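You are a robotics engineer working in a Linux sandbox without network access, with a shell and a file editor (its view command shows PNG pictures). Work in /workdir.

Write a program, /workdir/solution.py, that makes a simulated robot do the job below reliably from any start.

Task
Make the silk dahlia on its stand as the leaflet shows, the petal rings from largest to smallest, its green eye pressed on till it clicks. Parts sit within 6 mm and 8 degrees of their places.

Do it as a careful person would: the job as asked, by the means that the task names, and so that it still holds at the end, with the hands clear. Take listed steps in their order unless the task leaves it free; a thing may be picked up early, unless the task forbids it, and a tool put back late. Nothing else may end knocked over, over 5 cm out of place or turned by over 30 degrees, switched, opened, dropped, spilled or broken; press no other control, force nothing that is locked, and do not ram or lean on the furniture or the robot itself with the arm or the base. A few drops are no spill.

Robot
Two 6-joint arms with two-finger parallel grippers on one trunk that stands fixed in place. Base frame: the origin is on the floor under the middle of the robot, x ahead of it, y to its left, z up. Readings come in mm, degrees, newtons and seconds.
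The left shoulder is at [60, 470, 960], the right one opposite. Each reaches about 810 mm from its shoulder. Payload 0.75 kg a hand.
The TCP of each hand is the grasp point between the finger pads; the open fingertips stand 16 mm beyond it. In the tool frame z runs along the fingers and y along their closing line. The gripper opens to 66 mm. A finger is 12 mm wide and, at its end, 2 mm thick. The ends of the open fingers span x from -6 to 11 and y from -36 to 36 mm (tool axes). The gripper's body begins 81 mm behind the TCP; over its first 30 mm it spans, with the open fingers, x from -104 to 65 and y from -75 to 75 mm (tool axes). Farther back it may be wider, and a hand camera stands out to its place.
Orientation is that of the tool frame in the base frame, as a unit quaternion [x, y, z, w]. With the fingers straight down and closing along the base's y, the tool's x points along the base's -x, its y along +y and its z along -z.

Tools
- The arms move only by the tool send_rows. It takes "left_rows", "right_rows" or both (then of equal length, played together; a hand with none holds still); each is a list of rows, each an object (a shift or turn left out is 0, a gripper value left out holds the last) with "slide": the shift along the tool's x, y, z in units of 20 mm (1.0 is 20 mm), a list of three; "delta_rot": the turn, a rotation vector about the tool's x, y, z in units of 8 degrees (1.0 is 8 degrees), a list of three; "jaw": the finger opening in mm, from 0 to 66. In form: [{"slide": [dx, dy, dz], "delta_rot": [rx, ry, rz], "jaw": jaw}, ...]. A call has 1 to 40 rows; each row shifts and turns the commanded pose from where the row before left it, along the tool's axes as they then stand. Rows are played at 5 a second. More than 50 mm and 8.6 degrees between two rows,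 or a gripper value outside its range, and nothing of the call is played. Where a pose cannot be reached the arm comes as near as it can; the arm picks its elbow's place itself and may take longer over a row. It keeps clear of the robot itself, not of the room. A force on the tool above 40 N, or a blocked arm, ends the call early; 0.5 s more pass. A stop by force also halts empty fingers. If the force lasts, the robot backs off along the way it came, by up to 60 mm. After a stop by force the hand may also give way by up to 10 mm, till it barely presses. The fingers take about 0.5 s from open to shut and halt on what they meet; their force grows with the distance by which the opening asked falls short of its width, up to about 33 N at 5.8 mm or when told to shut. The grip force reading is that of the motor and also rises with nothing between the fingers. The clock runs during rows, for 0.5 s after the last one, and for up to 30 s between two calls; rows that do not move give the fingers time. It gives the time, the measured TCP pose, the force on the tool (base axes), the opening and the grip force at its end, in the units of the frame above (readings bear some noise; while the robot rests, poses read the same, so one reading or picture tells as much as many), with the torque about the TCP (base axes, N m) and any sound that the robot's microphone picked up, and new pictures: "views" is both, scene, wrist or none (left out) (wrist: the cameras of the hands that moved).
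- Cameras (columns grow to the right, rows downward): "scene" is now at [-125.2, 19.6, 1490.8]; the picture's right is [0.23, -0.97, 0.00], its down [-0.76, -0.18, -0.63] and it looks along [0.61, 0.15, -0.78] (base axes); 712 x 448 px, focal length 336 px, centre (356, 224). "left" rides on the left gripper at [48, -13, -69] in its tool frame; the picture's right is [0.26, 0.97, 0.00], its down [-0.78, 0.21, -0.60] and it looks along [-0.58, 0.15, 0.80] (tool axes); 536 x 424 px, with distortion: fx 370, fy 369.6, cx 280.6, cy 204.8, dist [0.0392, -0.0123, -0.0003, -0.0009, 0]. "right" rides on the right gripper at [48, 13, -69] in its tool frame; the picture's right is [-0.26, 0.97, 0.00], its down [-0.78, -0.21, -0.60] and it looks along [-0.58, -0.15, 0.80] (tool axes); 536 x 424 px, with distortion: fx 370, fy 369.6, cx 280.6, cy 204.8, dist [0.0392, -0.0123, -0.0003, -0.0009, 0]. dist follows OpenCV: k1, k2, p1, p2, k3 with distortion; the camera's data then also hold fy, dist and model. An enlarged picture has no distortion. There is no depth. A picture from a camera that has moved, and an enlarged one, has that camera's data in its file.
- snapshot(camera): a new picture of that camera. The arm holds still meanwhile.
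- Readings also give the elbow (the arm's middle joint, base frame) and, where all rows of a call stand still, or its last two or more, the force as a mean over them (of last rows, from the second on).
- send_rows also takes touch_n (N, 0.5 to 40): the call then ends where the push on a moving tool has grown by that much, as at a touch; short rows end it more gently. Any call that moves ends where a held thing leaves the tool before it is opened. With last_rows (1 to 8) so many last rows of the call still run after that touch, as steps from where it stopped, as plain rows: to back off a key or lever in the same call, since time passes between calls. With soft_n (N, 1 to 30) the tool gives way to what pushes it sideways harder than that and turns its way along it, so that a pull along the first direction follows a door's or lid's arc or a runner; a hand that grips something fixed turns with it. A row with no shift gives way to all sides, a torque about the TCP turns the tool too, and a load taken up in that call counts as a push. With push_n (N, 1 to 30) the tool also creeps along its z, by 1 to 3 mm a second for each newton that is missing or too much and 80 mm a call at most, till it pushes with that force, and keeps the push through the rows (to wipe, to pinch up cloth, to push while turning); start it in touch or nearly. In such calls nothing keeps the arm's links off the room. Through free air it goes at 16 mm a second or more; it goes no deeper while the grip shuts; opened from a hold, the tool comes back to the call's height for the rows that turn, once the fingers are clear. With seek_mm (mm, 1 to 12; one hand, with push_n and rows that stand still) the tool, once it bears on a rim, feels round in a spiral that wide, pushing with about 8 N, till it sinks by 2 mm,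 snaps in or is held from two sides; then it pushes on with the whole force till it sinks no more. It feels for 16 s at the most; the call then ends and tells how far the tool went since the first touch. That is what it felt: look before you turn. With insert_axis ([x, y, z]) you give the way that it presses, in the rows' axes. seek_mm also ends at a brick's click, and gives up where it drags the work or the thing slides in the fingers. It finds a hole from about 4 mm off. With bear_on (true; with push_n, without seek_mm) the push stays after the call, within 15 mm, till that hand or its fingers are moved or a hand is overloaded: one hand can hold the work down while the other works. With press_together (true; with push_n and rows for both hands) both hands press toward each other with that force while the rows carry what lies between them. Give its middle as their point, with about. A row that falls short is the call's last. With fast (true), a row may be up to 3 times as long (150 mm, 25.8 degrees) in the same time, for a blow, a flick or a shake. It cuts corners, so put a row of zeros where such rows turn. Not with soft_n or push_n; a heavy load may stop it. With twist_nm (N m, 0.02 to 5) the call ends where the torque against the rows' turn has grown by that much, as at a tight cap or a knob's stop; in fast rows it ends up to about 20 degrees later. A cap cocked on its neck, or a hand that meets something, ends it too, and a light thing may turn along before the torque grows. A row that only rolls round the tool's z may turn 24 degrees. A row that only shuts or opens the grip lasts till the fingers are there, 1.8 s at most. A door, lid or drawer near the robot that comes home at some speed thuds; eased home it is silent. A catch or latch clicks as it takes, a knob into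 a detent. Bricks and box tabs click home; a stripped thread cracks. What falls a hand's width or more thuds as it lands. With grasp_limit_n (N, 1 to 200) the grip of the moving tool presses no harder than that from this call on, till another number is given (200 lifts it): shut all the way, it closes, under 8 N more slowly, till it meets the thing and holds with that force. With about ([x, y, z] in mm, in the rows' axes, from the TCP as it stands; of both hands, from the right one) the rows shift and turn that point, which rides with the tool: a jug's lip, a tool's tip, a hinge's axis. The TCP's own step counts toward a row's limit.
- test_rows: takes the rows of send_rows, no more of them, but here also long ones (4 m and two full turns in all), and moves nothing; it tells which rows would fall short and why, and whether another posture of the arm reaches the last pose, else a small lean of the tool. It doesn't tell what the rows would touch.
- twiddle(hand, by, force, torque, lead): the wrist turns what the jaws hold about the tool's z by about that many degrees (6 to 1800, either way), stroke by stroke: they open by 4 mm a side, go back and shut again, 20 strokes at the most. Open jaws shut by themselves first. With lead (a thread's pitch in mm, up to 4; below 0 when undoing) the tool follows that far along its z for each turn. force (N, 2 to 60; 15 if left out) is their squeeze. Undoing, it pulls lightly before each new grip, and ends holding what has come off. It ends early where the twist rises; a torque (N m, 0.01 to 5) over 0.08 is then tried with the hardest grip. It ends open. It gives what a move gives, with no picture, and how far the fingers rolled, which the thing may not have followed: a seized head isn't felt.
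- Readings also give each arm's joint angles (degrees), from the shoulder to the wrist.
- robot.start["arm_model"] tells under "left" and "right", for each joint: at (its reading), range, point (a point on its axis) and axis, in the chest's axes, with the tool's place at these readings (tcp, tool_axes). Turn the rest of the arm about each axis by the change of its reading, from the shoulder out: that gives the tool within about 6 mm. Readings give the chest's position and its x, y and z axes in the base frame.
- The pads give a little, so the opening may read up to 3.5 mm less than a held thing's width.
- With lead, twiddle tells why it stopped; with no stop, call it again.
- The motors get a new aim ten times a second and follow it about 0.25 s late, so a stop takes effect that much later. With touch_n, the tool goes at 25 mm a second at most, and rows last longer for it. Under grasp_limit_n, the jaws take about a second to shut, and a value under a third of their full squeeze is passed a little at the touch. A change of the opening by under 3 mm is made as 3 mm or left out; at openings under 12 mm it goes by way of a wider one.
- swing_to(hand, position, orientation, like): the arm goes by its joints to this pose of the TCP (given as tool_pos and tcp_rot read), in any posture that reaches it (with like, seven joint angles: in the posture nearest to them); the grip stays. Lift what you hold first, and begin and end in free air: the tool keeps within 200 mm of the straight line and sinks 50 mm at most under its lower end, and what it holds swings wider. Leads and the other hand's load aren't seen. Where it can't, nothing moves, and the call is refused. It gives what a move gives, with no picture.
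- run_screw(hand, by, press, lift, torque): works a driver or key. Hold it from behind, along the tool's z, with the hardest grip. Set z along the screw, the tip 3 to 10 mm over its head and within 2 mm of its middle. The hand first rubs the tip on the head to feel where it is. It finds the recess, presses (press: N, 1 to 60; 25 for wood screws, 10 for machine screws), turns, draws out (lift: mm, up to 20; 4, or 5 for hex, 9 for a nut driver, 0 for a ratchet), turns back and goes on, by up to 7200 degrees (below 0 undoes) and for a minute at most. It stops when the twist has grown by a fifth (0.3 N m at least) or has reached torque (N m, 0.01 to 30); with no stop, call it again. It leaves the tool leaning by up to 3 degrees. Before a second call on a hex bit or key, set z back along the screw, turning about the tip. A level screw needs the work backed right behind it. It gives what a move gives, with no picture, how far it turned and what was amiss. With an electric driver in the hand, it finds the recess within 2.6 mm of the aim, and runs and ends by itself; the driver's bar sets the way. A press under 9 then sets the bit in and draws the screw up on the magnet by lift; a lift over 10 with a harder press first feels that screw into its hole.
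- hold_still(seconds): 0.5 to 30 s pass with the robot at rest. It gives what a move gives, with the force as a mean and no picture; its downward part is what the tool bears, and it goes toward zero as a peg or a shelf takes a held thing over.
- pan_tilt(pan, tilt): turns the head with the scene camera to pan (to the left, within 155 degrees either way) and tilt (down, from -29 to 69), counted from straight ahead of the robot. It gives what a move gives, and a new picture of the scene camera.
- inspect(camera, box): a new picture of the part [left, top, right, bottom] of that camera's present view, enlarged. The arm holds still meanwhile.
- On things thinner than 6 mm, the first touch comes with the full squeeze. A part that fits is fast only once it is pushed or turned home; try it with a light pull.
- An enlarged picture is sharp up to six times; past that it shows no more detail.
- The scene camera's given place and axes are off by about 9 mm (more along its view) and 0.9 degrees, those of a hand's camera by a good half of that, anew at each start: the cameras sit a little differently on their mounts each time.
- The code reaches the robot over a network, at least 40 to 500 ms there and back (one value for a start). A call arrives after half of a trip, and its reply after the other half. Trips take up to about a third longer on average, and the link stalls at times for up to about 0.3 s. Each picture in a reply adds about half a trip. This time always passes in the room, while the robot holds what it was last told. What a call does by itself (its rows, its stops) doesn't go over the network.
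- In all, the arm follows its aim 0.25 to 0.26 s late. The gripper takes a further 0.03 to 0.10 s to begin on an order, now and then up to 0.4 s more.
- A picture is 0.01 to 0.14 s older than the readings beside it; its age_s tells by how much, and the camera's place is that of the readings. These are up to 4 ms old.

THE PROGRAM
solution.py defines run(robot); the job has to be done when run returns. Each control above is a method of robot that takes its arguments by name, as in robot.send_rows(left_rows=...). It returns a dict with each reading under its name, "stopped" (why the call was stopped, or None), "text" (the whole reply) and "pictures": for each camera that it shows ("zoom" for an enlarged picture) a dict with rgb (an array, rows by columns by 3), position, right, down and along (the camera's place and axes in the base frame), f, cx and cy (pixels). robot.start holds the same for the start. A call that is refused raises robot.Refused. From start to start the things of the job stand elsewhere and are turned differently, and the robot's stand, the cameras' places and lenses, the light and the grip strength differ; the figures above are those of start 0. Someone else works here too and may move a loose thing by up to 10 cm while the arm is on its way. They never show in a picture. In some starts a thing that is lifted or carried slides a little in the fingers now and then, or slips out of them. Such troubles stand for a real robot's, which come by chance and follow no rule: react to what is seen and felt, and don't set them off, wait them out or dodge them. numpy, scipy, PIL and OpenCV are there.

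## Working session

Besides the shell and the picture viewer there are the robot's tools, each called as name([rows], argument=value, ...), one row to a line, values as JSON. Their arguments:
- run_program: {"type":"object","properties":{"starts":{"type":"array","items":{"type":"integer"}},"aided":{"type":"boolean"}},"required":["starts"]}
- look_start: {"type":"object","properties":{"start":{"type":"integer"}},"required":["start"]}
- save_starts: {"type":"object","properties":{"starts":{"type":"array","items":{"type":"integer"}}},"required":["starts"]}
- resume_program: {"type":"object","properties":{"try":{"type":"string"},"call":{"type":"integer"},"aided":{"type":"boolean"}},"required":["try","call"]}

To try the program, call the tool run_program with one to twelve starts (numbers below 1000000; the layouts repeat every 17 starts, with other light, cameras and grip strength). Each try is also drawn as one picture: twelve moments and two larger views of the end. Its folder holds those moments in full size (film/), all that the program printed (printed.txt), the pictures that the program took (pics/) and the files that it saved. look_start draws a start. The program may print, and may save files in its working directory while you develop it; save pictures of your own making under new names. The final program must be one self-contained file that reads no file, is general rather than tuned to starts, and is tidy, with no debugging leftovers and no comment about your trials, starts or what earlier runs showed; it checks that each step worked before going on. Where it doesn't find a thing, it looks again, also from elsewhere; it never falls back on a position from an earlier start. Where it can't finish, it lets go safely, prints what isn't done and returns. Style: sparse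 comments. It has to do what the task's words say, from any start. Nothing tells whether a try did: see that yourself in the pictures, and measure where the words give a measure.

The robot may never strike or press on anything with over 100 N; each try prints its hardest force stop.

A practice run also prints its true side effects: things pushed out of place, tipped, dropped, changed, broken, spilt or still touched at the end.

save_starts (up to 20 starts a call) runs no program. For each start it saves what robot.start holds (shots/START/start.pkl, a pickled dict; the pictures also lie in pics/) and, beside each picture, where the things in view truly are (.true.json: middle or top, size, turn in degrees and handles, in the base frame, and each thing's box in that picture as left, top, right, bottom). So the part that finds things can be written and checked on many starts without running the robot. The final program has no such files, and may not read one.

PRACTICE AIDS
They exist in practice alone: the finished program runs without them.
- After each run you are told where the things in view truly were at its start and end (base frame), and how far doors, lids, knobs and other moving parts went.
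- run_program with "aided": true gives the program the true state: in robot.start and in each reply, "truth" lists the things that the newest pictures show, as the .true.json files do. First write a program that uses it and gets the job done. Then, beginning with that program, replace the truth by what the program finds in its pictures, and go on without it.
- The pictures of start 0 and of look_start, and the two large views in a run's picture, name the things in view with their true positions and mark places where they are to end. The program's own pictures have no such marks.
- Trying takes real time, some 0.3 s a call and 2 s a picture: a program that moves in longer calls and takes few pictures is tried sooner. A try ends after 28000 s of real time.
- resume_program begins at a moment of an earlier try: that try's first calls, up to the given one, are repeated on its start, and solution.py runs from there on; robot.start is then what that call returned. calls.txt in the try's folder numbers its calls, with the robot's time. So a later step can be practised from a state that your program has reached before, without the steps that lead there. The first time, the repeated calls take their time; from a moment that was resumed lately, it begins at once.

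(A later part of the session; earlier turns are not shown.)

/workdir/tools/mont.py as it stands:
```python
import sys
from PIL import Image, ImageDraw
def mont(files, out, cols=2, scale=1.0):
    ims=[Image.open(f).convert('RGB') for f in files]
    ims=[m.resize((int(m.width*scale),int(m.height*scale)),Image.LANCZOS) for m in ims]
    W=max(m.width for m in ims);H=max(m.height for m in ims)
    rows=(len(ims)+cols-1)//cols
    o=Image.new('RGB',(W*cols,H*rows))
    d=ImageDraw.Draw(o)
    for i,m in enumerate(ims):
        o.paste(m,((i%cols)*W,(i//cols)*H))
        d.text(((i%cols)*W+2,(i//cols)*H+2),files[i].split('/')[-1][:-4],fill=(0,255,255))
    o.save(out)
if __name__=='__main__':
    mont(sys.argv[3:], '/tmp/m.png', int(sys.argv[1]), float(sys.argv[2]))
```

View /tmp/m.png

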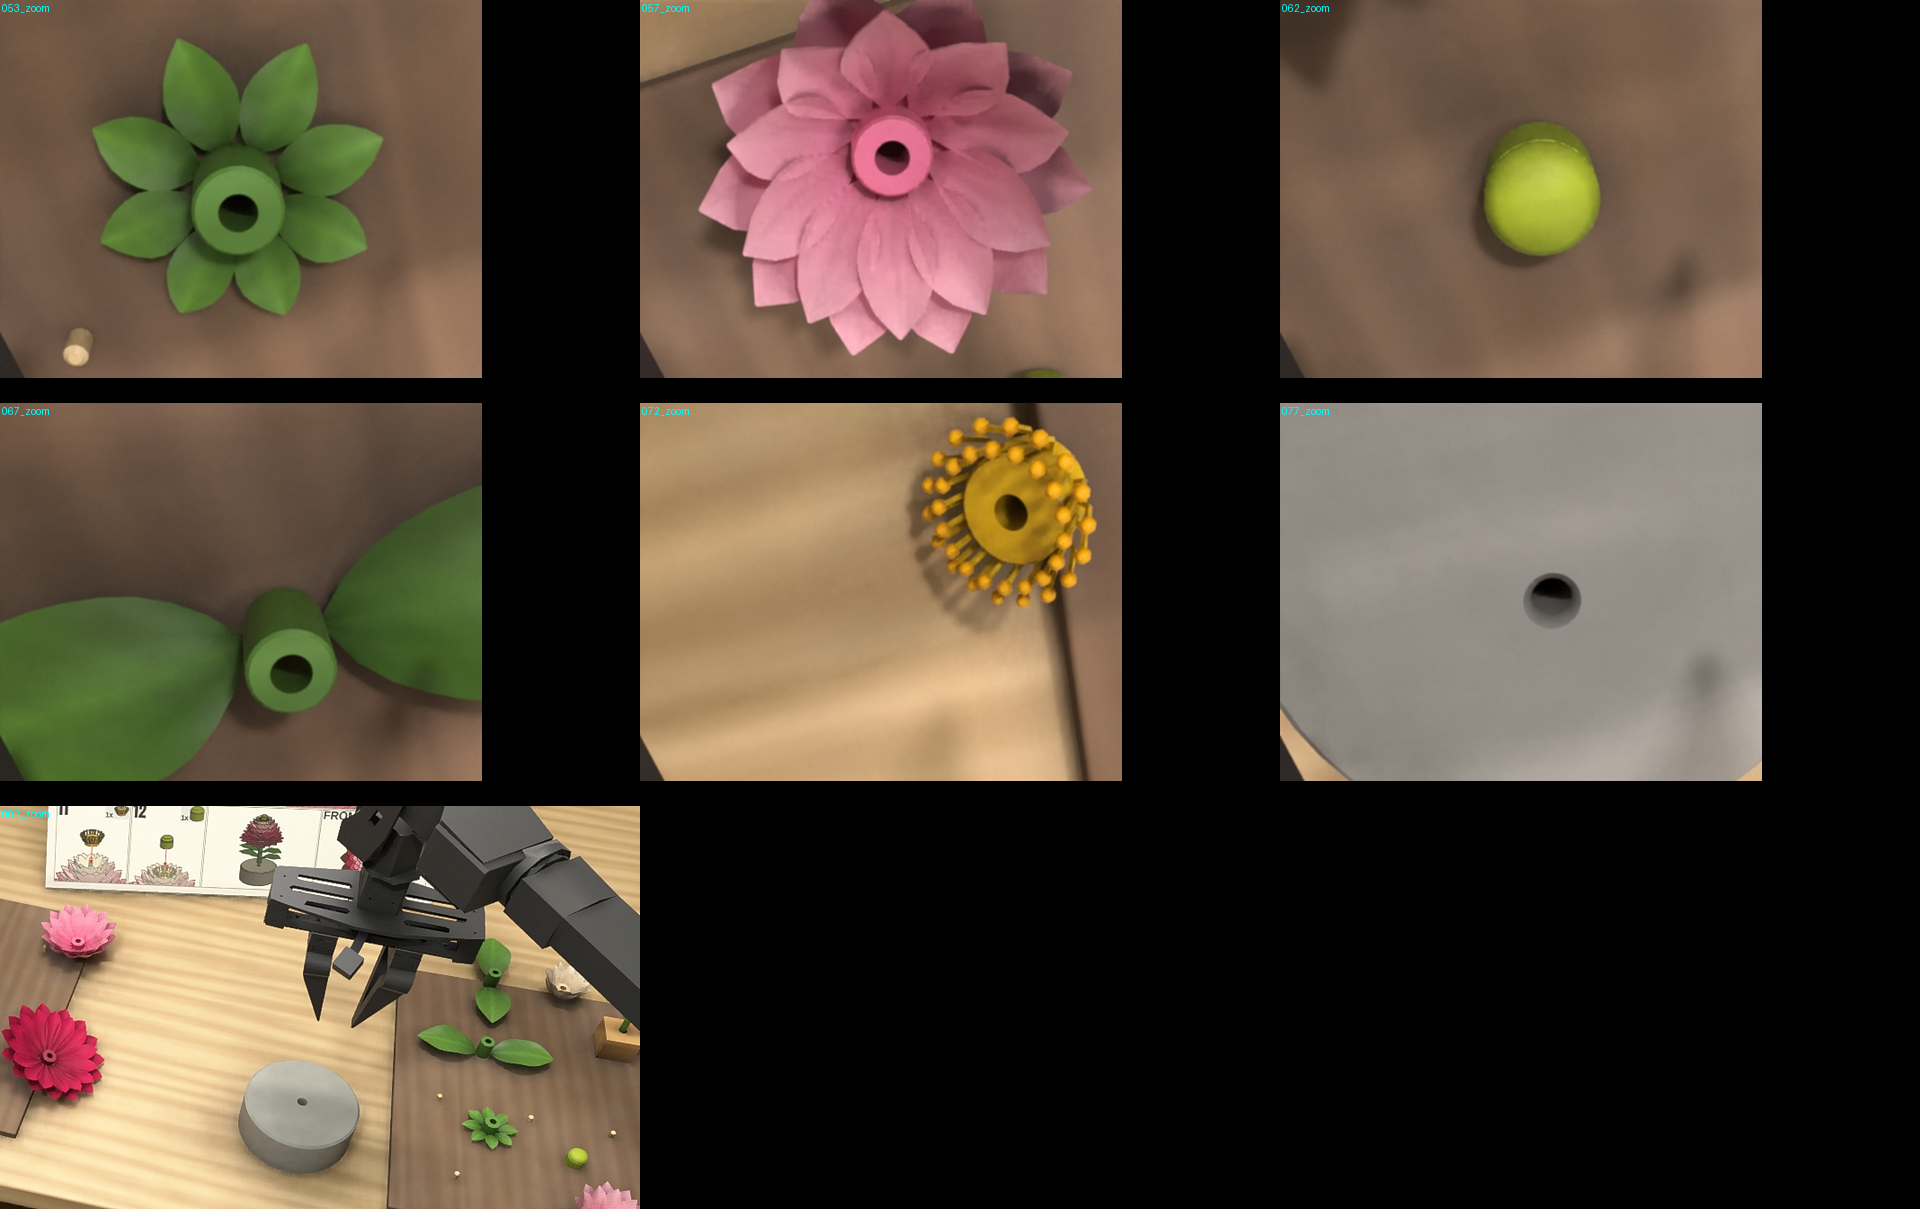

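```bash
cd /workdir; cat > lib0.py <<'EOF'
import numpy as np, json, pickle
from scipy.spatial.transform import Rotation as Rot
DOWN = Rot.from_quat([0,1,0,0]).as_matrix()
def Rz(d): return Rot.from_euler('z',d,degrees=True).as_matrix()
def Ry(d): return Rot.from_euler('y',d,degrees=True).as_matrix()
def Rx(d): return Rot.from_euler('x',d,degrees=True).as_matrix()
def ori(yaw=0,pitch=0,roll=0): return Rz(yaw)@Ry(-pitch)@DOWN@Rz(roll)
class Bot:
    def __init__(s, robot):
        s.r=robot; s.last=robot.start; s.log=[]
        s.cmd={h:s.pose(h) for h in ('left','right')}
    def pose(s,h):
        return np.array(s.last[h+'_tool_pos']), Rot.from_quat(s.last[h+'_tcp_rot']).as_matrix()
    def rec(s,tag,r):
        s.log.append(dict(tag=tag,cmd=dict(s.cmd),r=r))
        return r
    def save(s): pickle.dump(s.log,open('log.pkl','wb'))
    def rows(s,h,p,R,jaw=None,step=30):
        p0,R0=s.cmd[h]
        rv=Rot.from_matrix(R0.T@R).as_rotvec()
        n=int(max(1,np.ceil(np.linalg.norm(p-p0)/step),np.ceil(np.degrees(np.linalg.norm(rv))/8)))
        out=[]
        for i in range(n):
            Ri=R0@Rot.from_rotvec(rv*i/n).as_matrix()
            row=dict(slide=(Ri.T@(p-p0)/n/20).tolist(),delta_rot=(np.degrees(rv)/n/8).tolist())
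            if jaw is not None: row['jaw']=jaw
            out.append(row)
        s.cmd[h]=(np.array(p,float),R)
        return out
    def send(s,h,rows,tag='',**k):
        s.last=s.r.send_rows(**{h+'_rows':rows},**k); return s.rec(tag,s.last)
    def show(s,h):
        q,Q=s.pose(h); p,R=s.cmd[h]; r=s.last
        print('go',h,np.round(p,1),'err',np.round(q-p,1),np.round(np.degrees(Rot.from_matrix(Q@R.T).as_rotvec()),1),'F',r[h+'_contact_force'],'w',r[h+'_gripper_width'],r['stopped'],'t',r['t'])
    def go(s,h,p,R=None,jaw=None,step=30,tag='',wait=2,**k):
        p=np.array(p,float)
        if R is None: R=s.cmd[h][1]
        r=s.send(h,s.rows(h,p,R,jaw,step)+[{}]*wait,tag,**k); s.show(h)
        return r
    def swing(s,h,p,R):
        s.last=s.r.swing_to(hand=h,position=list(map(float,p)),orientation=Rot.from_matrix(R).as_quat().tolist())
        s.cmd[h]=(np.array(p,float),R); s.rec('swing',s.last); s.show(h)
    def zoom(s,cam,box,tag=''):
        return s.rec(tag,s.r.inspect(camera=cam,box=[float(v) for v in box]))
    def snap(s,cam,tag=''):
        return s.rec(tag,s.r.snapshot(camera=cam))
def proj(pic,P):
    d=np.asarray(P,float)-pic['position']
    z=d@pic['along']
    return np.stack([pic['cx']+pic['f']*(d@pic['right'])/z,pic['cy']+pic['f']*(d@pic['down'])/z],-1)
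EOF
cat lib0.py > solution.py; cat >> solution.py <<'EOF'
def run(robot):
    b=Bot(robot)
    rng=np.random.default_rng(0)
    b.swing('left',[480,20,930],ori(-90,50))
    b.swing('right',[484,-75,950],DOWN)
    b.go('right',[484,-75,950],jaw=0)
    b.rec('hold',robot.hold_still(seconds=20))
    b.snap('left'); sc=b.snap('scene')['pictures']['scene']
    u=proj(sc,[484,-75,930])
    c=np.array([484,-75,950.])
    seq=[]
    for ax in range(3):
        for d in (4,8,12,16,12,8,4,0,-4,-8,-12,-16,-8,0):
            v=np.zeros(3); v[ax]=d; seq.append(v)
    for v in seq:
        b.go('right',c+v,tag='step',wait=3)
        b.zoom('left',[190,110,370,290],'obs')
        b.zoom('scene',[u[0]-30,u[1]-20,u[0]+30,u[1]+20],'sc')
    for i in range(6):
        b.rec('hold',robot.hold_still(seconds=3))
    for i in range(60):
        v=rng.normal(size=3)*6; R=Rot.from_rotvec(rng.normal(size=3)*0.025).as_matrix()@DOWN
        b.go('right',c+v+[0,-40,0],R,tag='rand',wait=3)
    b.save()
EOF
```

```text
(no output)
```

run_program(starts=[0])

```text
start 0: the program crashed; ended at 3 s after 2 calls; force stops 0; side effects: none; picture: runs/005_start0/film.png
truly, at the start (base frame, mm): flower stand middle [484.0, -75.0, 760.0], turned 155.0 degrees; dahlia stem middle [652.0, -358.0, 837.0], turned -90.0 degrees; dahlia leaf collar middle [613.0, -240.0, 757.0], turned -90.0 degrees; dahlia leaf collar middle [710.0, -249.0, 757.0], turned 178.0 degrees; dahlia calyx middle [520.0, -244.0, 754.0], turned -176.0 degrees; petal ring middle [636.0, 403.0, 751.0], turned 94.0 degrees; petal ring middle [502.0, 157.0, 757.0], turned 125.0 degrees; petal ring middle [457.0, 392.0, 760.0], turned 159.0 degrees; petal ring middle [661.0, 165.0, 761.0], turned 29.0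 degrees; petal ring middle [436.0, -332.0, 762.0], turned -141.0 degrees; petal ring middle [714.0, -317.0, 760.0], turned 15.0 degrees; stamen crown middle [552.0, -406.0, 752.0], turned 108.0 degrees; flower eye middle [502.0, -316.0, 755.0], turned -178.0 degrees; dahlia trimmings board middle [565.0, -280.0, 757.0], turned -90.0 degrees; dahlia parts board middle [567.0, 278.0, 747.0], turned -93.0 degrees
truly, at the end (base frame, mm): flower stand middle [484.0, -75.0, 760.0], turned 155.0 degrees; dahlia stem middle [652.0, -358.0, 837.0], turned -90.0 degrees; dahlia leaf collar middle [613.0, -240.0, 757.0], turned -90.0 degrees; dahlia leaf collar middle [710.0, -249.0, 757.0], turned 178.0 degrees; dahlia calyx middle [520.0, -244.0, 754.0], turned -176.0 degrees; petal ring middle [636.0, 403.0, 751.0], turned 94.0 degrees; petal ring middle [502.0, 157.0, 757.0], turned 125.0 degrees; petal ring middle [457.0, 392.0, 760.0], turned 159.0 degrees; petal ring middle [661.0, 165.0, 761.0], turned 29.0 degrees; petal ring middle [436.0, -332.0, 762.0], turned -141.0 degrees; petal ring middle [714.0, -317.0, 760.0], turned 15.0 degrees; stamen crown middle [552.0, -406.0, 752.0], turned 108.0 degrees; flower eye middle [502.0, -316.0, 755.0], turned -178.0 degrees; dahlia parts board middle [567.0, 278.0, 747.0], turned -93.0 degrees; dahlia trimmings board middle [565.0, -280.0, 757.0], turned -90.0 degrees; dahlia leaflet middle [882.0, 33.0, 873.0], turned -79.0 degrees
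go left [480.  20. 930.] err [-1.7  0.  -5.6] [ 0.9  0.6 -0.3] F [1.5, -1.3, 1.3] w 66.0 None t 2.6
Traceback (most recent call last):
  File "solution.py", line 55, in run
    b.swing('right',[484,-75,950],DOWN)
    ~~~~~~~^^^^^^^^^^^^^^^^^^^^^^^^^^^^
  File "solution.py", line 41, in swing
    s.last=s.r.swing_to(hand=h,position=list(map(float,p)),orientation=Rot.from_matrix(R).as_quat().tolist())
           ~~~~~~~~~~~~^^^^^^^^^^^^^^^^^^^^^^^^^^^^^^^^^^^^^^^^^^^^^^^^^^^^^^^^^^^^^^^^^^^^^^^^^^^^^^^^^^^^^^
Refused: it found no way there; nothing moved
```

```bash
cd /workdir; sed -i "s/b.swing('left',\[480,20,930\],ori(-90,50))/b.swing('left',[470,70,930],ori(-75,55))/; s/b.swing('right',\[484,-75,950\],DOWN)/b.go('right',[484,-75,950],DOWN)/" solution.py; tail -22 solution.py | head -6
```

```text
    rng=np.random.default_rng(0)
    b.swing('left',[470,70,930],ori(-75,55))
    b.go('right',[484,-75,950],DOWN)
    b.go('right',[484,-75,950],jaw=0)
    b.rec('hold',robot.hold_still(seconds=20))
    b.snap('left'); sc=b.snap('scene')['pictures']['scene']
```

run_program(starts=[0])

```text
start 0: the program ran to its end; ended at 225 s after 198 calls; force stops 0; side effects: none; picture: runs/006_start0/film.png
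truly, at the start (base frame, mm): flower stand middle [484.0, -75.0, 760.0], turned 155.0 degrees; dahlia stem middle [652.0, -358.0, 837.0], turned -90.0 degrees; dahlia leaf collar middle [613.0, -240.0, 757.0], turned -90.0 degrees; dahlia leaf collar middle [710.0, -249.0, 757.0], turned 178.0 degrees; dahlia calyx middle [520.0, -244.0, 754.0], turned -176.0 degrees; petal ring middle [636.0, 403.0, 751.0], turned 94.0 degrees; petal ring middle [502.0, 157.0, 757.0], turned 125.0 degrees; petal ring middle [457.0, 392.0, 760.0], turned 159.0 degrees; petal ring middle [661.0, 165.0, 761.0], turned 29.0 degrees; petal ring middle [436.0, -332.0, 762.0], turned -141.0 degrees; petal ring middle [714.0, -317.0, 760.0], turned 15.0 degrees; stamen crown middle [552.0, -406.0, 752.0], turned 108.0 degrees; flower eye middle [502.0, -316.0, 755.0], turned -178.0 degrees; dahlia trimmings board middle [565.0, -280.0, 757.0], turned -90.0 degrees; dahlia parts board middle [567.0, 278.0, 747.0], turned -93.0 degrees
truly, at the end (base frame, mm): flower stand middle [484.0, -75.0, 760.0], turned 155.0 degrees; dahlia stem middle [652.0, -358.0, 837.0], turned -90.0 degrees; dahlia leaf collar middle [613.0, -240.0, 757.0], turned -90.0 degrees; dahlia leaf collar middle [710.0, -249.0, 757.0], turned 178.0 degrees; dahlia calyx middle [520.0, -244.0, 754.0], turned -176.0 degrees; petal ring middle [636.0, 403.0, 751.0], turned 94.0 degrees; petal ring middle [502.0, 157.0, 757.0], turned 125.0 degrees; petal ring middle [457.0, 392.0, 760.0], turned 159.0 degrees; petal ring middle [661.0, 165.0, 761.0], turned 29.0 degrees; petal ring middle [436.0, -332.0, 762.0], turned -141.0 degrees; petal ring middle [714.0, -317.0, 760.0], turned 15.0 degrees; stamen crown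 middle [552.0, -406.0, 752.0], turned 108.0 degrees; flower eye middle [502.0, -316.0, 755.0], turned -178.0 degrees; dahlia trimmings board middle [565.0, -280.0, 757.0], turned -90.0 degrees; dahlia parts board middle [567.0, 278.0, 747.0], turned -93.0 degrees; dahlia leaflet middle [882.0, 33.0, 873.0], turned -79.0 degrees
0.1 -0.2] F [-5.5, -5.0, -1.1] w 0.0 None t 192.1
go right [ 481.2 -121.   945.8] err [-12.9  -7.6   0.1] [ 0.   0.1 -0.3] F [-5.7, -5.3, -1.2] w 0.0 None t 193.6
go right [ 476.5 -122.1  939.4] err [-11.8  -6.4 -10.5] [-0.8  1.3  0.1] F [5.0, 3.7, -0.3] w 0.0 None t 195.1
go right [ 491.8 -117.1  955.1] err [-11.3 -10.6   2.1] [-0.3 -0.2 -0.5] F [-7.2, -5.4, -1.7] w 0.0 None t 196.6
go right [481.7 -99.7 948.1] err [-13.5  -8.    3.4] [-0.2 -0.1  0.1] F [-0.3, 0.0, 1.7] w 0.0 None t 198.1
go right [ 490.4 -120.5  954.8] err [-11.1  -9.1 -11.6] [-1.3  1.  -0.2] F [7.5, 5.9, 0.6] w 0.0 None t 199.6
go right [ 479.  -100.9  945.8] err [-16.2  -9.5  -1.5] [-0.4  0.6  0.1] F [-4.5, -4.3, -1.5] w 0.0 None t 201.1
go right [ 484.  -110.4  946.3] err [-14.4  -8.6 -11.5] [-1.1  1.  -0.2] F [7.8, 6.5, 1.3] w 0.0 None t 202.6
go right [ 500.5 -108.8  945.3] err [-13.8  -8.7  -0.3] [-0.3  0.1 -0.3] F [-7.1, -5.6, -1.9] w 0.0 None t 204.1
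go right [ 484.2 -119.5  942.3] err [-12.3  -7.5 -10.7] [-1.   1.2 -0.1] F [7.4, 6.4, 1.3] w 0.0 None t 205.6
go right [ 482.7 -118.2  932.4] err [-12.6  -9.4 -11.9] [-0.8  0.9  0.2] F [8.0, 4.8, 0.5] w 0.0 None t 207.0
go right [ 480.2 -110.6  943. ] err [-12.9 -10.   -0.4] [-0.1  0.1 -0.1] F [-6.6, -5.8, -1.0] w 0.0 None t 208.5
go right [ 478.2 -111.6  948.3] err [-11.4  -9.6 -12.5] [-1.1  1.1 -0.1] F [7.1, 6.9, 0.8] w 0.0 None t 210.0
go right [ 491.2 -111.2  953.4] err [-12.9 -10.   -1.4] [ 0.   0.2 -0.1] F [-7.1, -7.1, -2.3] w 0.0 None t 211.5
go right [ 483.1 -118.8  950.3] err [-12.7  -8.1 -13.7] [-1.2  0.8 -0. ] F [7.7, 6.2, 0.8] w 0.0 None t 213.0
go right [ 491.4 -121.6  956.2] err [-14.1  -9.5  -8.6] [-0.7  0.8 -0.3] F [-1.9, -1.1, -1.4] w 0.0 None t 214.4
go right [ 478.5 -110.9  952.1] err [-12.4  -9.2 -11.6] [-0.8  0.9  0. ] F [4.5, 3.4, -1.5] w 0.0 None t 216.0
go right [ 489.7 -115.7  952.5] err [-12.5  -9.4  -0.9] [-0.4 -0.2 -0.3] F [-6.3, -6.4, -2.3] w 0.0 None t 217.5
go right [ 485.8 -124.1  953.9] err [-13.4  -8.4 -13.4] [-1.   0.8 -0.2] F [7.3, 6.0, 1.7] w 0.0 None t 219.0
go right [ 485.9 -121.4  957.1] err [-14.1  -9.8 -10.7] [-1.  1. -0.] F [-2.5, -1.5, -2.4] w 0.0 None t 220.5
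go right [ 492.8 -113.3  948.5] err [-13.9  -8.7  -0.6] [-0.4 -0.2  0.1] F [-6.2, -5.5, -2.7] w 0.0 None t 222.0
go right [ 494.1 -111.3  940.8] err [-12.1  -8.3 -12.8] [-1.3  1.2 -0.1] F [7.7, 6.1, 0.9] w 0.0 None t 223.5
go right [ 492.8 -115.3  947.8] err [-13.4  -9.2   0.4] [-0.1  0.2 -0.2] F [-6.4, -6.1, -2.1] w 0.0 None t 225.0
```

```bash
cd /workdir; head -30 runs/006_start0/printed.txt | cut -c1-140; ls runs/006_start0 runs/006_start0/pics | head -24; python3 tools/mont.py 2 0.8 $(ls runs/006_start0/pics/*.png | grep -v 000_ | head -4)
```

```text
go left [470.  70. 930.] err [ -2.4   0.3 -19.9] [ 1.3  1.8 -0.4] F [5.4, -3.8, -2.5] w 66.0 None t 2.8
go right [484. -75. 950.] err [-2.5 -5.1 -0.5] [-0.3  0.1  0. ] F [-3.0, -2.9, -0.1] w 66.0 None t 5.6
go right [484. -75. 950.] err [-2.5 -5.1 -0.4] [-0.3  0.1  0. ] F [-1.9, -1.5, 1.2] w 0.0 None t 7.3
go right [488. -75. 950.] err [-6.1 -5.  -1.3] [-0.3  0.1  0. ] F [-0.4, 0.8, 0.7] w 0.0 None t 30.0
go right [492. -75. 950.] err [-9.8 -4.8 -1.4] [-0.3  0.1  0. ] F [-0.3, 0.0, 0.4] w 0.0 None t 31.4
go right [496. -75. 950.] err [-12.8  -6.3  -1.6] [-0.3  0.1  0. ] F [-0.5, -0.6, 1.0] w 0.0 None t 32.9
go right [500. -75. 950.] err [-15.9  -7.   -1.6] [-0.3  0.1  0. ] F [-0.8, -1.7, 0.3] w 0.0 None t 35.0
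go right [496. -75. 950.] err [-11.8  -7.   -1.8] [-0.3  0.1  0. ] F [-0.5, -0.2, 0.8] w 0.0 None t 37.2
go right [492. -75. 950.] err [-12.3  -8.6 -14.5] [-1.3  1.   0. ] F [8.7, 6.5, 0.4] w 0.0 None t 39.3
go right [488. -75. 950.] err [-12.   -7.7 -15.3] [-1.3  1.1  0. ] F [8.5, 8.2, 1.5] w 0.0 None t 41.3
go right [484. -75. 950.] err [-12.1  -8.6 -15.1] [-1.3  1.1  0. ] F [8.9, 8.8, 1.4] w 0.0 None t 43.4
go right [480. -75. 950.] err [-12.4  -9.4 -15.2] [-1.3  1.1  0. ] F [8.5, 8.2, 1.5] w 0.0 None t 45.3
go right [476. -75. 950.] err [-11.9  -9.3 -14.1] [-1.3  1.   0. ] F [8.9, 7.8, 0.7] w 0.0 None t 47.4
go right [472. -75. 950.] err [-12.   -9.4 -14.3] [-1.3  1.   0. ] F [8.8, 7.4, 0.7] w 0.0 None t 49.3
go right [468. -75. 950.] err [-12.6  -9.2 -14.5] [-1.3  1.   0. ] F [8.0, 7.8, 2.5] w 0.0 None t 51.3
go right [476. -75. 950.] err [-15.2  -8.2  -1.6] [-0.3  0.1 -0.1] F [-6.7, -5.8, -2.6] w 0.0 None t 53.4
go right [484. -75. 950.] err [-14.8  -7.4  -1.2] [-0.3  0.1 -0.1] F [-6.8, -6.9, -1.8] w 0.0 None t 55.5
go right [484. -71. 950.] err [-13.   -9.1  -1.1] [-0.3  0.1  0. ] F [-7.3, -6.5, -2.1] w 0.0 None t 57.5
go right [484. -67. 950.] err [-11.7  -8.3  -0.8] [-0.3  0.1  0. ] F [-5.9, -5.5, -1.8] w 0.0 None t 59.6
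go right [484. -63. 950.] err [-12.5  -8.2  -0.5] [-0.3  0.1  0. ] F [-4.1, -4.3, -2.2] w 0.0 None t 61.7
go right [484. -59. 950.] err [-12.6  -9.7  -0.6] [-0.3  0.   0. ] F [-1.6, -1.0, 0.6] w 0.0 None t 63.8
go right [484. -63. 950.] err [-12.3  -6.4  -0.6] [-0.3  0.1  0. ] F [1.4, 0.7, 0.8] w 0.0 None t 65.9
go right [484. -67. 950.] err [-13.3  -7.4 -16.1] [-1.4  1.1 -0.1] F [8.2, 6.4, 0.5] w 0.0 None t 67.9
go right [484. -71. 950.] err [-13.7  -7.7 -16.4] [-1.4  1.1  0. ] F [9.1, 7.4, 1.2] w 0.0 None t 70.0
go right [484. -75. 950.] err [-14.4  -7.2 -15.9] [-1.3  1.1  0. ] F [9.1, 8.2, 1.4] w 0.0 None t 72.0
go right [484. -79. 950.] err [-14.1  -7.2 -15.7] [-1.3  1.1  0. ] F [8.0, 8.3, 1.0] w 0.0 None t 74.0
go right [484. -83. 950.] err [-13.8  -6.2 -14.9] [-1.3  1.   0. ] F [9.4, 8.3, 0.6] w 0.0 None t 76.0
go right [484. -87. 950.] err [-13.5  -7.1 -14.6] [-1.3  1.  -0.1] F [9.0, 7.7, 1.2] w 0.0 None t 78.0
go right [484. -91. 950.] err [-12.6  -7.7 -14.5] [-1.3  1.1 -0.1] F [8.2, 7.9, -0.4] w 0.0 None t 80.0
go right [484. -83. 950.] err [-11.6  -8.6  -1.8] [-0.5  0.1  0. ] F [-7.2, -7.0, -1.2] w 0.0 None t 82.0
runs/006_start0:
calls.txt
film
film.png
log.pkl
pics
printed.txt
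solution.py

runs/006_start0/pics:
000_left.json
000_left.png
000_right.json
000_right.png
000_scene.json
000_scene.png
007_left.json
007_left.png
008_scene.json
008_scene.png
010_zoom.json
010_zoom.png
011_zoom.json
011_zoom.png
```

View /tmp/m.png

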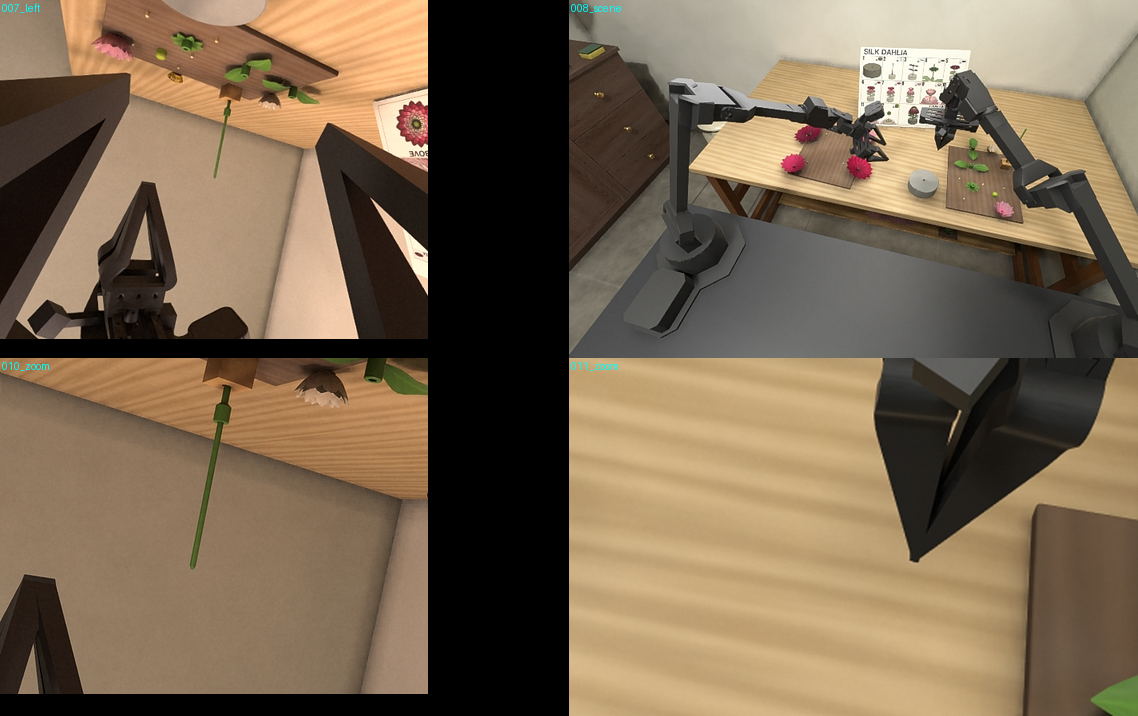

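```bash
cd /workdir; cat > tools/kin.py <<'EOF'
import numpy as np
from scipy.spatial.transform import Rotation as Rot
class Kin:
    def __init__(s,m,chest=(0,0,960.)):
        idx=[0,1,3,4,5,6]
        s.at=np.array(m['at'])[idx]; s.pt=np.array(m['point'])[idx]+chest; s.ax=np.array(m['axis'])[idx]
        s.ax/=np.linalg.norm(s.ax,axis=1)[:,None]
        s.tcp=np.array(m['tcp'])+chest; s.R=Rot.from_matrix(np.array(m['tool_axes']).T).as_matrix()
    def fk(s,q):
        R=np.eye(3); t=np.zeros(3); A=[];P=[]
        for a,p,d in zip(s.ax,s.pt,np.radians(q-s.at)):
            A.append(R@a);P.append(R@p+t)
            M=Rot.from_rotvec(a*d).as_matrix()
            t=t+R@(p-M@p); R=R@M
        p=R@s.tcp+t; A=np.array(A);P=np.array(P)
        J=np.vstack([np.cross(A,p-P).T,A.T])
        return p,R@s.R,J
    def ik(s,p,R,q):
        q=np.array(q,float)
        for i in range(20):
            a,B,J=s.fk(q)
            e=np.r_[p-a,Rot.from_matrix(R@B.T).as_rotvec()]
            q=q+np.degrees(np.linalg.solve(J,e))
            if abs(e).max()<1e-6: break
        return q
EOF
python3 - <<'EOF'
import sys; sys.path.insert(0,'tools')
from kin import *; import pickle
np.set_printoptions(precision=2,suppress=True,linewidth=200)
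st=pickle.load(open('shots/0/start.pkl','rb'))
K=Kin(st['arm_model']['right'])
L=pickle.load(open('runs/006_start0/log.pkl','rb'))
n=0
for e in L:
    r=e['r']
    if 'right_tool_pos' not in r: continue
    q=np.array(r['right_joint angles'])[[0,1,3,4,5,6]]
    p,R,J=K.fk(q)
    qc=K.ik(*e['cmd']['right'],q)
    w=np.r_[r['right_contact_force'],np.array(r['right_wrist_torque'])*1000]
    tau=J.T@w/1000
    n+=1
    if n<56: print(e['tag'][:4],r['t'],np.array(r['right_tool_pos']),'q',q[:5],'dq',(qc-q),'tau',tau[[0,1,2,4]])
print(np.round(p-r['right_tool_pos'],2))
print(L[5]['r']['text'])
EOF
```

```text
swin 2.8 [ 321.9 -303.6  994.9] q [ 32.5  -7.2 110.8   0.   77.3] dq [-0.08  0.01 -0.02  0.01 -0.03 -0.05] tau [-0.07  0.14 -0.03 -0.02]
 5.6 [481.5 -80.1 949.5] q [ 42.8  58.7  15.1  -0.2 106.6] dq [    0.17 -1082.44  2164.94     0.24 -1082.86     0.12] tau [-0.01  0.05  0.46  0.78]
 7.3 [481.5 -80.1 949.6] q [ 42.8  59.4  13.6  -0.2 107.4] dq [  0.17   8.44 -16.91   0.24   8.1    0.13] tau [ 0.11 -0.73 -0.14  0.41]
hold 28.0 [481.4 -79.6 948.7] q [ 42.9  59.7  13.2  -0.2 107.5] dq [ 0.07 -4.84  9.71  0.24 -5.23  0.12] tau [ 0.09 -0.49 -0.23  0.02]
step 30.0 [481.9 -80.  948.7] q [ 42.8  60.1  12.3  -0.2 107.9] dq [ -0.1   11.49 -22.99   0.24  11.23  -0.04] tau [ 0.45 -0.33 -0.15  0.03]
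step 31.4 [482.2 -79.8 948.6] q [ 42.8  60.1  12.3  -0.2 107.9] dq [ -0.37  11.57 -22.98   0.24  11.14  -0.3 ] tau [ 0.15 -0.2  -0.06  0.07]
step 32.9 [483.2 -81.3 948.4] q [ 42.6  60.2  12.2  -0.2 108. ] dq [ -0.43  14.62 -29.09   0.24  14.1   -0.37] tau [-0.05 -0.56 -0.19  0.16]
step 35.0 [484.1 -82.  948.4] q [ 42.5  60.3  12.   -0.2 108. ] dq [  -0.59  359.65 -718.68    0.24  358.76   -0.64] tau [-0.42 -0.08  0.17  0.42]
step 37.2 [484.2 -82.  948.2] q [ 42.5  60.3  12.   -0.2 108. ] dq [   -0.33 -1452.92  2911.43     0.24 -1458.78    -0.39] tau [ 0.12 -0.52 -0.24  0.04]
step 39.3 [479.7 -83.6 935.5] q [ 42.7  55.6  23.9  -0.2 102.2] dq [ -0.27  17.75 -37.98   0.24  18.57  -0.2 ] tau [-0.62 -0.43 -1.62 -2.09]
step 41.3 [476.  -82.7 934.7] q [ 43.   54.   27.2  -0.2 100.5] dq [ -0.3    6.38 -15.27   0.24   7.22  -0.25] tau [ 0.12 -1.06 -2.16 -2.26]
step 43.4 [471.9 -83.6 934.9] q [43.2 51.9 31.1 -0.2 98.7] dq [ -0.23  14.7  -31.89   0.24  15.53  -0.17] tau [ 0.21 -0.98 -2.33 -2.37]
step 45.3 [467.6 -84.4 934.8] q [43.5 50.  34.7 -0.2 97. ] dq [   -0.26   730.23 -1462.82     0.24   730.92    -0.21] tau [ 0.08 -1.05 -2.38 -2.26]
step 47.4 [464.1 -84.3 935.9] q [43.7 48.9 36.8 -0.2 96. ] dq [ -0.19   7.46 -17.27   0.24   8.14  -0.24] tau [-0.26 -0.57 -2.19 -2.24]
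step 49.3 [460.  -84.4 935.7] q [44.  47.6 39.1 -0.2 94.9] dq [ -0.21   5.99 -14.16   0.24   6.6   -0.26] tau [-0.38 -0.57 -2.2  -2.19]
step 51.3 [455.4 -84.2 935.5] q [44.4 46.4 41.4 -0.2 93.8] dq [ -0.33   5.22 -12.65   0.24   5.86  -0.28] tau [ 0.   -1.54 -2.72 -2.1 ]
step 53.4 [460.8 -83.2 948.4] q [44.1 46.8 38.2 -0.2 95.4] dq [ -0.59   9.56 -18.67   0.24   8.74  -0.64] tau [0.26 1.47 2.23 1.69]
step 55.5 [469.2 -82.4 948.8] q [43.5 49.9 32.3 -0.2 98.2] dq [ -0.53  11.17 -21.93   0.24  10.4   -0.58] tau [-0.19  1.01  1.96  1.82]
step 57.5 [471.  -80.1 948.9] q [43.6 51.4 29.4 -0.2 99.6] dq [   24.11  2078.32 -3827.29    16.47  2079.05  -440.85] tau [0.18 1.19 2.   1.84]
step 59.6 [472.3 -75.3 949.2] q [ 43.8  54.3  23.8  -0.2 102.3] dq [ -0.26 -51.67 104.92   0.22 -53.61  -0.25] tau [0.07 1.01 1.53 1.5 ]
step 61.7 [471.5 -71.2 949.5] q [ 44.2  57.2  18.   -0.2 105.2] dq [   -0.38 -6971.76 14274.49   -19.17 -7303.04   -20.54] tau [-0.13  1.21  1.25  1.07]
step 63.8 [471.4 -68.7 949.4] q [ 44.4  59.6  13.1  -0.2 107.5] dq [   -0.3    750.4  -1499.37    -0.89   748.81    -1.35] tau [ 0.24 -0.43 -0.07  0.26]
step 65.9 [471.7 -69.4 949.4] q [ 44.3  59.1  14.2  -0.2 107. ] dq [ -0.48 -29.74  60.69   0.23 -31.22  -0.45] tau [-0.3  -0.48 -0.41 -0.3 ]
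step 67.9 [470.7 -74.4 933.9] q [ 44.   55.6  24.1  -0.2 102. ] dq [ -0.46   3.93 -10.29   0.24   4.7   -0.51] tau [-0.61 -0.41 -1.51 -1.92]
step 70.0 [470.3 -78.7 933.6] q [43.7 53.1 29.1 -0.2 99.6] dq [ -0.45 -21.01  39.95   0.23 -20.71  -0.51] tau [-0.53 -0.9  -2.12 -2.24]
step 72.0 [469.6 -82.2 934.1] q [43.5 51.6 32.  -0.2 98.2] dq [ -0.53  15.32 -33.45   0.24  16.36  -0.47] tau [-0.17 -1.01 -2.34 -2.33]
step 74.0 [469.9 -86.2 934.3] q [43.2 50.3 34.3 -0.2 97.1] dq [ -0.53  13.23 -29.07   0.24  14.17  -0.47] tau [ 0.33 -0.76 -2.17 -2.19]
step 76.0 [470.2 -89.2 935.1] q [42.9 49.5 35.7 -0.2 96.5] dq [ -0.52   7.41 -17.25   0.24   8.18  -0.56] tau [-0.19 -0.52 -2.24 -2.37]
step 78.0 [470.5 -94.1 935.4] q [42.6 48.  38.5 -0.2 95.2] dq [ -0.52   6.08 -14.51   0.24   6.76  -0.46] tau [-0.2  -0.9  -2.44 -2.3 ]
step 80.0 [471.4 -98.7 935.5] q [42.2 47.1 40.1 -0.2 94.4] dq [ -0.41   5.04 -12.35   0.24   5.74  -0.46] tau [ 0.2   0.05 -1.88 -2.17]
step 82.0 [472.4 -91.6 948.2] q [42.6 47.9 36.2 -0.2 96.3] dq [ -0.22   9.01 -17.75   0.24   8.38  -0.16] tau [-0.14  0.67  1.93  1.88]
step 84.2 [471.6 -84.5 948.5] q [43.2 50.  32.2 -0.2 98.2] dq [ -0.23  33.36 -66.85   0.25  33.13  -0.06] tau [0.01 1.02 1.98 1.85]
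step 86.2 [471.4 -84.4 953.7] q [43.2 50.5 30.3 -0.2 99.6] dq [ -0.23  15.44 -30.42   0.24  14.61  -0.08] tau [-0.16  1.07  1.91  1.78]
step 88.2 [471.8 -84.4 957.2] q [ 43.2  50.8  29.   -0.2 100.6] dq [ -0.23   7.19 -13.85   0.24   6.3   -0.18] tau [-0.07  1.17  1.99  1.87]
step 90.2 [471.1 -84.6 961.6] q [ 43.2  51.1  27.6  -0.2 101.7] dq [   -0.23  3260.23 -6520.11     0.24  3259.51    -0.17] tau [-0.32  1.01  1.72  1.65]
step 92.2 [471.6 -84.3 964.9] q [ 43.2  51.8  25.4  -0.2 103.1] dq [ -0.23 -12.64  26.35   0.23 -13.98  -0.19] tau [-0.3   1.03  1.75  1.75]
step 94.2 [472.4 -83.3 964.9] q [ 43.2  51.9  25.4  -0.2 102.7] dq [ -0.23   8.88 -16.59   0.24   7.74  -0.18] tau [-0.27 -0.51  0.01  0.43]
step 96.3 [472.3 -83.5 951.6] q [ 43.2  52.   27.8  -0.2 101.2] dq [  -0.23 -166.8   329.26    0.29 -163.42   -0.05] tau [-0.31 -0.07 -0.23 -0.27]
step 98.3 [472.9 -82.8 949.9] q [ 43.2  52.   28.1  -0.2 100.7] dq [ -0.23   9.3  -18.92   0.24   8.85  -0.18] tau [ 0.12 -0.89 -1.31 -1.16]
step 100.3 [472.8 -82.9 941.5] q [43.2 52.  29.6 -0.2 99.5] dq [ -0.23 -84.53 169.81   0.21 -86.35  -0.25] tau [ 0.2  -0.47 -1.31 -1.41]
step 102.4 [473.2 -82.3 937.9] q [43.2 52.  30.4 -0.2 98.8] dq [  -0.23 -710.13 1419.08    0.24 -710.11   -0.18] tau [-0.03 -0.79 -1.7  -1.7 ]
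step 104.3 [472.1 -83.1 927.1] q [43.3 51.9 32.7 -0.2 97.2] dq [ -0.33   7.97 -18.46   0.24   8.72  -0.28] tau [-0.1  -1.05 -2.46 -2.44]
step 106.4 [471.7 -83.3 924.9] q [43.3 51.5 34.  -0.2 96.3] dq [ -0.33   4.48 -11.18   0.24   4.93  -0.28] tau [ 0.24 -0.91 -1.39 -1.15]
step 108.4 [471.6 -83.2 920. ] q [43.3 51.2 35.4 -0.2 95.1] dq [ -0.33   7.9  -18.14   0.24   8.58  -0.28] tau [ 0.02 -0.69 -2.31 -2.38]
step 110.5 [469.9 -84.8 924.2] q [43.3 51.1 34.8 -0.2 96.2] dq [ -0.33   4.09 -11.11   0.24   4.96  -0.28] tau [-0.58  1.57  0.74 -0.16]
step 112.5 [471.6 -83.  943.6] q [43.3 51.  31.3 -0.2 98.6] dq [    4.51  1933.03 -4558.52    -5.21  2623.54    13.17] tau [-0.2   1.19  1.46  1.08]
hold 116.7 [471.5 -83.  944.2] q [43.3 51.  31.1 -0.2 98.6] dq [-0.33 -1.41  2.46  0.24 -1.71 -0.29] tau [0.02 0.75 0.91 0.65]
hold 120.3 [471.6 -82.8 944.5] q [43.3 51.  31.  -0.2 98.7] dq [ -0.33  17.99 -36.63   0.24  17.97  -0.27] tau [-0.73  0.53  0.89  0.79]
hold 124.0 [471.8 -82.5 944.8] q [43.3 51.  31.  -0.2 98.7] dq [ -0.33  17.99 -36.63   0.24  17.97  -0.27] tau [-0.1   0.27  0.44  0.39]
hold 127.7 [471.8 -82.4 944.9] q [43.3 51.  30.9 -0.2 98.7] dq [  -0.33 -248.5   768.38   -1.34 -520.45    1.26] tau [-0.3  -0.    0.17  0.2 ]
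hold 131.4 [471.8 -82.4 945. ] q [43.3 51.  30.9 -0.2 98.7] dq [  -0.33 -248.5   768.38   -1.34 -520.45    1.26] tau [-0.55  0.08  0.34  0.4 ]
hold 135.1 [471.8 -82.3 945.1] q [43.3 51.  30.8 -0.2 98.7] dq [   -0.33 -1434.84  2869.49     0.24 -1435.11    -0.28] tau [ 0.41 -0.04  0.24  0.34]
rand 136.8 [ 472.5 -124.3  938.8] q [40.1 40.7 51.1 -0.3 88.9] dq [-0.15  3.34 -8.82 -0.04  4.14 -0.54] tau [-0.28 -0.29 -2.2  -1.98]
rand 138.3 [ 476.2 -117.9  942.8] q [41.  42.7 46.9 -2.  91.1] dq [ -0.44   6.68 -13.03   0.06   6.18  -0.39] tau [-0.37  1.09  2.1   1.55]
rand 139.8 [ 455.7 -125.7  929.6] q [41.6 37.9 58.  -1.6 85.6] dq [-0.35  3.17 -8.14  0.33  3.62 -0.33] tau [ 0.18 -0.54 -2.19 -1.7 ]
[-0.08  0.14 -0.54]
taken
```

```bash
cd /workdir; python3 - <<'EOF'
import sys; sys.path.insert(0,'tools'); sys.path.insert(0,'.')
from kin import *; import pickle, cv2
from lib0 import proj
np.set_printoptions(precision=2,suppress=True,linewidth=200)
L=pickle.load(open('runs/006_start0/log.pkl','rb'))
data=[]
for i,e in enumerate(L):
    if e['tag']=='step':
        r=e['r']; R=Rot.from_quat(r['right_tcp_rot']).as_matrix()
        data.append((np.array(r['right_tool_pos'])+R[:,2]*16,L[i+1]['r']['pictures']['zoom'],L[i+2]['r']['pictures']['zoom'],r['right_joint angles']))
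def tip(pic,top):
    g=cv2.GaussianBlur(pic['rgb'].astype(np.float32).mean(2),(0,0),1)
    m=(g<(65 if top else 90)).astype(np.uint8)
    if top: m[:,200:]=0; m[:150]=0
    else: m[:,500:]=0
    n,l,s,c=cv2.connectedComponentsWithStats(m); k=1+np.argmax(s[1:,4])
    ys,xs=np.nonzero(l==k)
    y0=ys.min() if top else ys.max()
    sel=abs(ys-y0)<12
    return np.array([xs[sel].mean(),ys[sel].mean()])
for P,a,b,q in data:
    ea=(tip(a,True)-proj(a,P))*((P-a['position'])@a['along'])/a['f']
    eb=(tip(b,False)-proj(b,P))*((P-b['position'])@b['along'])/b['f']
    print(P,ea,eb,q[0],q[3],a['position'])
print(a['right'],a['down'])
EOF
```

```text
[481.87 -80.1  932.7 ] [-7.95  8.09] [10.79  4.84] 42.8 12.3 [434.4 150.8 918.3]
[482.17 -79.9  932.6 ] [-8.24  8.03] [10.98  5.01] 42.8 12.3 [434.4 150.8 918.4]
[483.17 -81.4  932.4 ] [-8.04  8.16] [10.88  4.69] 42.6 12.2 [434.4 150.8 918.5]
[484.07 -82.1  932.4 ] [-8.1   8.31] [10.68  4.96] 42.5 12.0 [434.7 150.9 918.9]
[484.17 -82.1  932.2 ] [-8.13  8.34] [10.73  4.91] 42.5 12.0 [434.7 150.9 919. ]
[479.41 -83.95 919.51] [-7.54  9.  ] [9.98 4.14] 42.7 23.9 [434.7 151.  919.2]
[475.68 -83.05 918.71] [-7.15  9.08] [10.02  4.08] 43.0 27.2 [434.8 151.  919.4]
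[471.58 -83.95 918.91] [-7.22  8.86] [9.62 4.14] 43.2 31.1 [434.7 151.  919.4]
[467.28 -84.75 918.81] [-4.78  9.46] [9.77 3.89] 43.5 34.7 [434.7 151.  919.5]
[463.81 -84.65 919.91] [-2.7   9.54] [9.44 4.31] 43.7 36.8 [434.7 151.  919.7]
[459.71 -84.75 919.71] [ 0.15 15.11] [9.32 4.18] 44.0 39.1 [434.7 151.  919.8]
[455.11 -84.55 919.51] [ 4.76 32.16] [9.22 4.15] 44.4 41.4 [434.7 151.  919.9]
[460.77 -83.3  932.4 ] [ 1.69 22.35] [9.53 4.19] 44.1 38.2 [434.7 151.  920.2]
[469.17 -82.5  932.8 ] [-4.32  9.12] [9.74 4.24] 43.5 32.3 [434.7 151.  920.3]
[470.97 -80.2  932.9 ] [-5.56  8.84] [9.88 4.29] 43.6 29.4 [434.7 151.  920.4]
[472.27 -75.4  933.2 ] [-6.58  8.47] [10.17  3.97] 43.8 23.8 [434.7 151.  920.5]
[471.47 -71.3  933.5 ] [-6.21  8.36] [10.1   4.08] 44.2 18.0 [434.7 151.  920.6]
[471.4 -68.8 933.4] [-6.54  7.87] [10.48  4.56] 44.4 13.1 [434.7 151.  920.7]
[471.67 -69.5  933.4 ] [-6.61  7.9 ] [10.59  4.82] 44.3 14.2 [434.8 150.9 921. ]
[470.38 -74.78 917.91] [-6.83  9.03] [9.72 3.73] 44.0 24.1 [434.8 150.9 921.1]
[469.98 -79.08 917.61] [-7.16  9.03] [9.84 3.98] 43.7 29.1 [434.8 150.9 921.2]
[469.28 -82.55 918.11] [-6.41  9.16] [9.6  3.91] 43.5 32.0 [434.8 150.9 921.3]
[469.58 -86.55 918.31] [-6.24  9.29] [9.68 4.  ] 43.2 34.3 [434.9 150.9 921.4]
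[469.91 -89.55 919.11] [-6.14  9.42] [9.63 3.87] 42.9 35.7 [434.9 150.9 921.4]
[470.21 -94.45 919.41] [-6.2   9.24] [9.58 4.48] 42.6 38.5 [434.9 150.9 921.5]
[471.08 -99.05 919.51] [-6.71  9.29] [8.21 4.56] 42.2 40.1 [434.7 150.9 921.5]
[472.37 -91.73 932.2 ] [-6.18  9.02] [9.76 4.53] 42.6 36.2 [434.7 150.9 921.5]
[471.57 -84.63 932.5 ] [-5.93  8.97] [9.67 4.32] 43.2 32.2 [434.7 150.9 921.6]
[471.37 -84.53 937.7 ] [-5.01  8.89] [9.65 4.18] 43.2 30.3 [434.7 150.9 921.7]
[471.77 -84.53 941.2 ] [-4.94  8.81] [9.65 4.42] 43.2 29.0 [434.7 150.9 921.7]
[471.07 -84.73 945.6 ] [-3.89  9.19] [9.96 4.2 ] 43.2 27.6 [434.7 150.9 921.8]
[471.57 -84.43 948.9 ] [-3.9   9.07] [10.01  4.45] 43.2 25.4 [434.7 150.9 921.8]
[472.46 -83.36 948.9 ] [-4.33  8.57] [9.84 4.61] 43.2 25.4 [434.7 150.9 921.8]
[472.14 -83.72 935.6 ] [-5.92  8.83] [9.79 4.19] 43.2 27.8 [434.7 150.9 921.9]
[472.84 -82.99 933.9 ] [-6.67  8.49] [9.84 4.4 ] 43.2 28.1 [434.7 150.9 921.9]
[472.64 -83.16 925.5 ] [-7.36  8.94] [9.63 3.98] 43.2 29.6 [434.7 150.9 922. ]
[473.04 -82.56 921.9 ] [-7.48  8.86] [9.87 4.14] 43.2 30.4 [434.7 150.9 922. ]
[471.78 -83.45 911.11] [-7.51  9.18] [9.41 3.8 ] 43.3 32.7 [434.7 150.9 922. ]
[471.41 -83.65 908.91] [-7.47  8.73] [9.32 4.15] 43.3 34.0 [434.7 151.  922. ]
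[471.31 -83.55 904.01] [-7.15 10.82] [9.47 4.16] 43.3 35.4 [434.7 151.  922. ]
[469.52 -85.25 908.21] [-7.36  8.85] [9.22 3.78] 43.3 34.8 [434.7 151.  922. ]
[471.47 -83.19 927.6 ] [-6.78  8.59] [9.65 4.21] 43.3 31.3 [434.7 151.  922.1]
[ 0.89  0.39 -0.22] [0.21 0.08 0.98]
```

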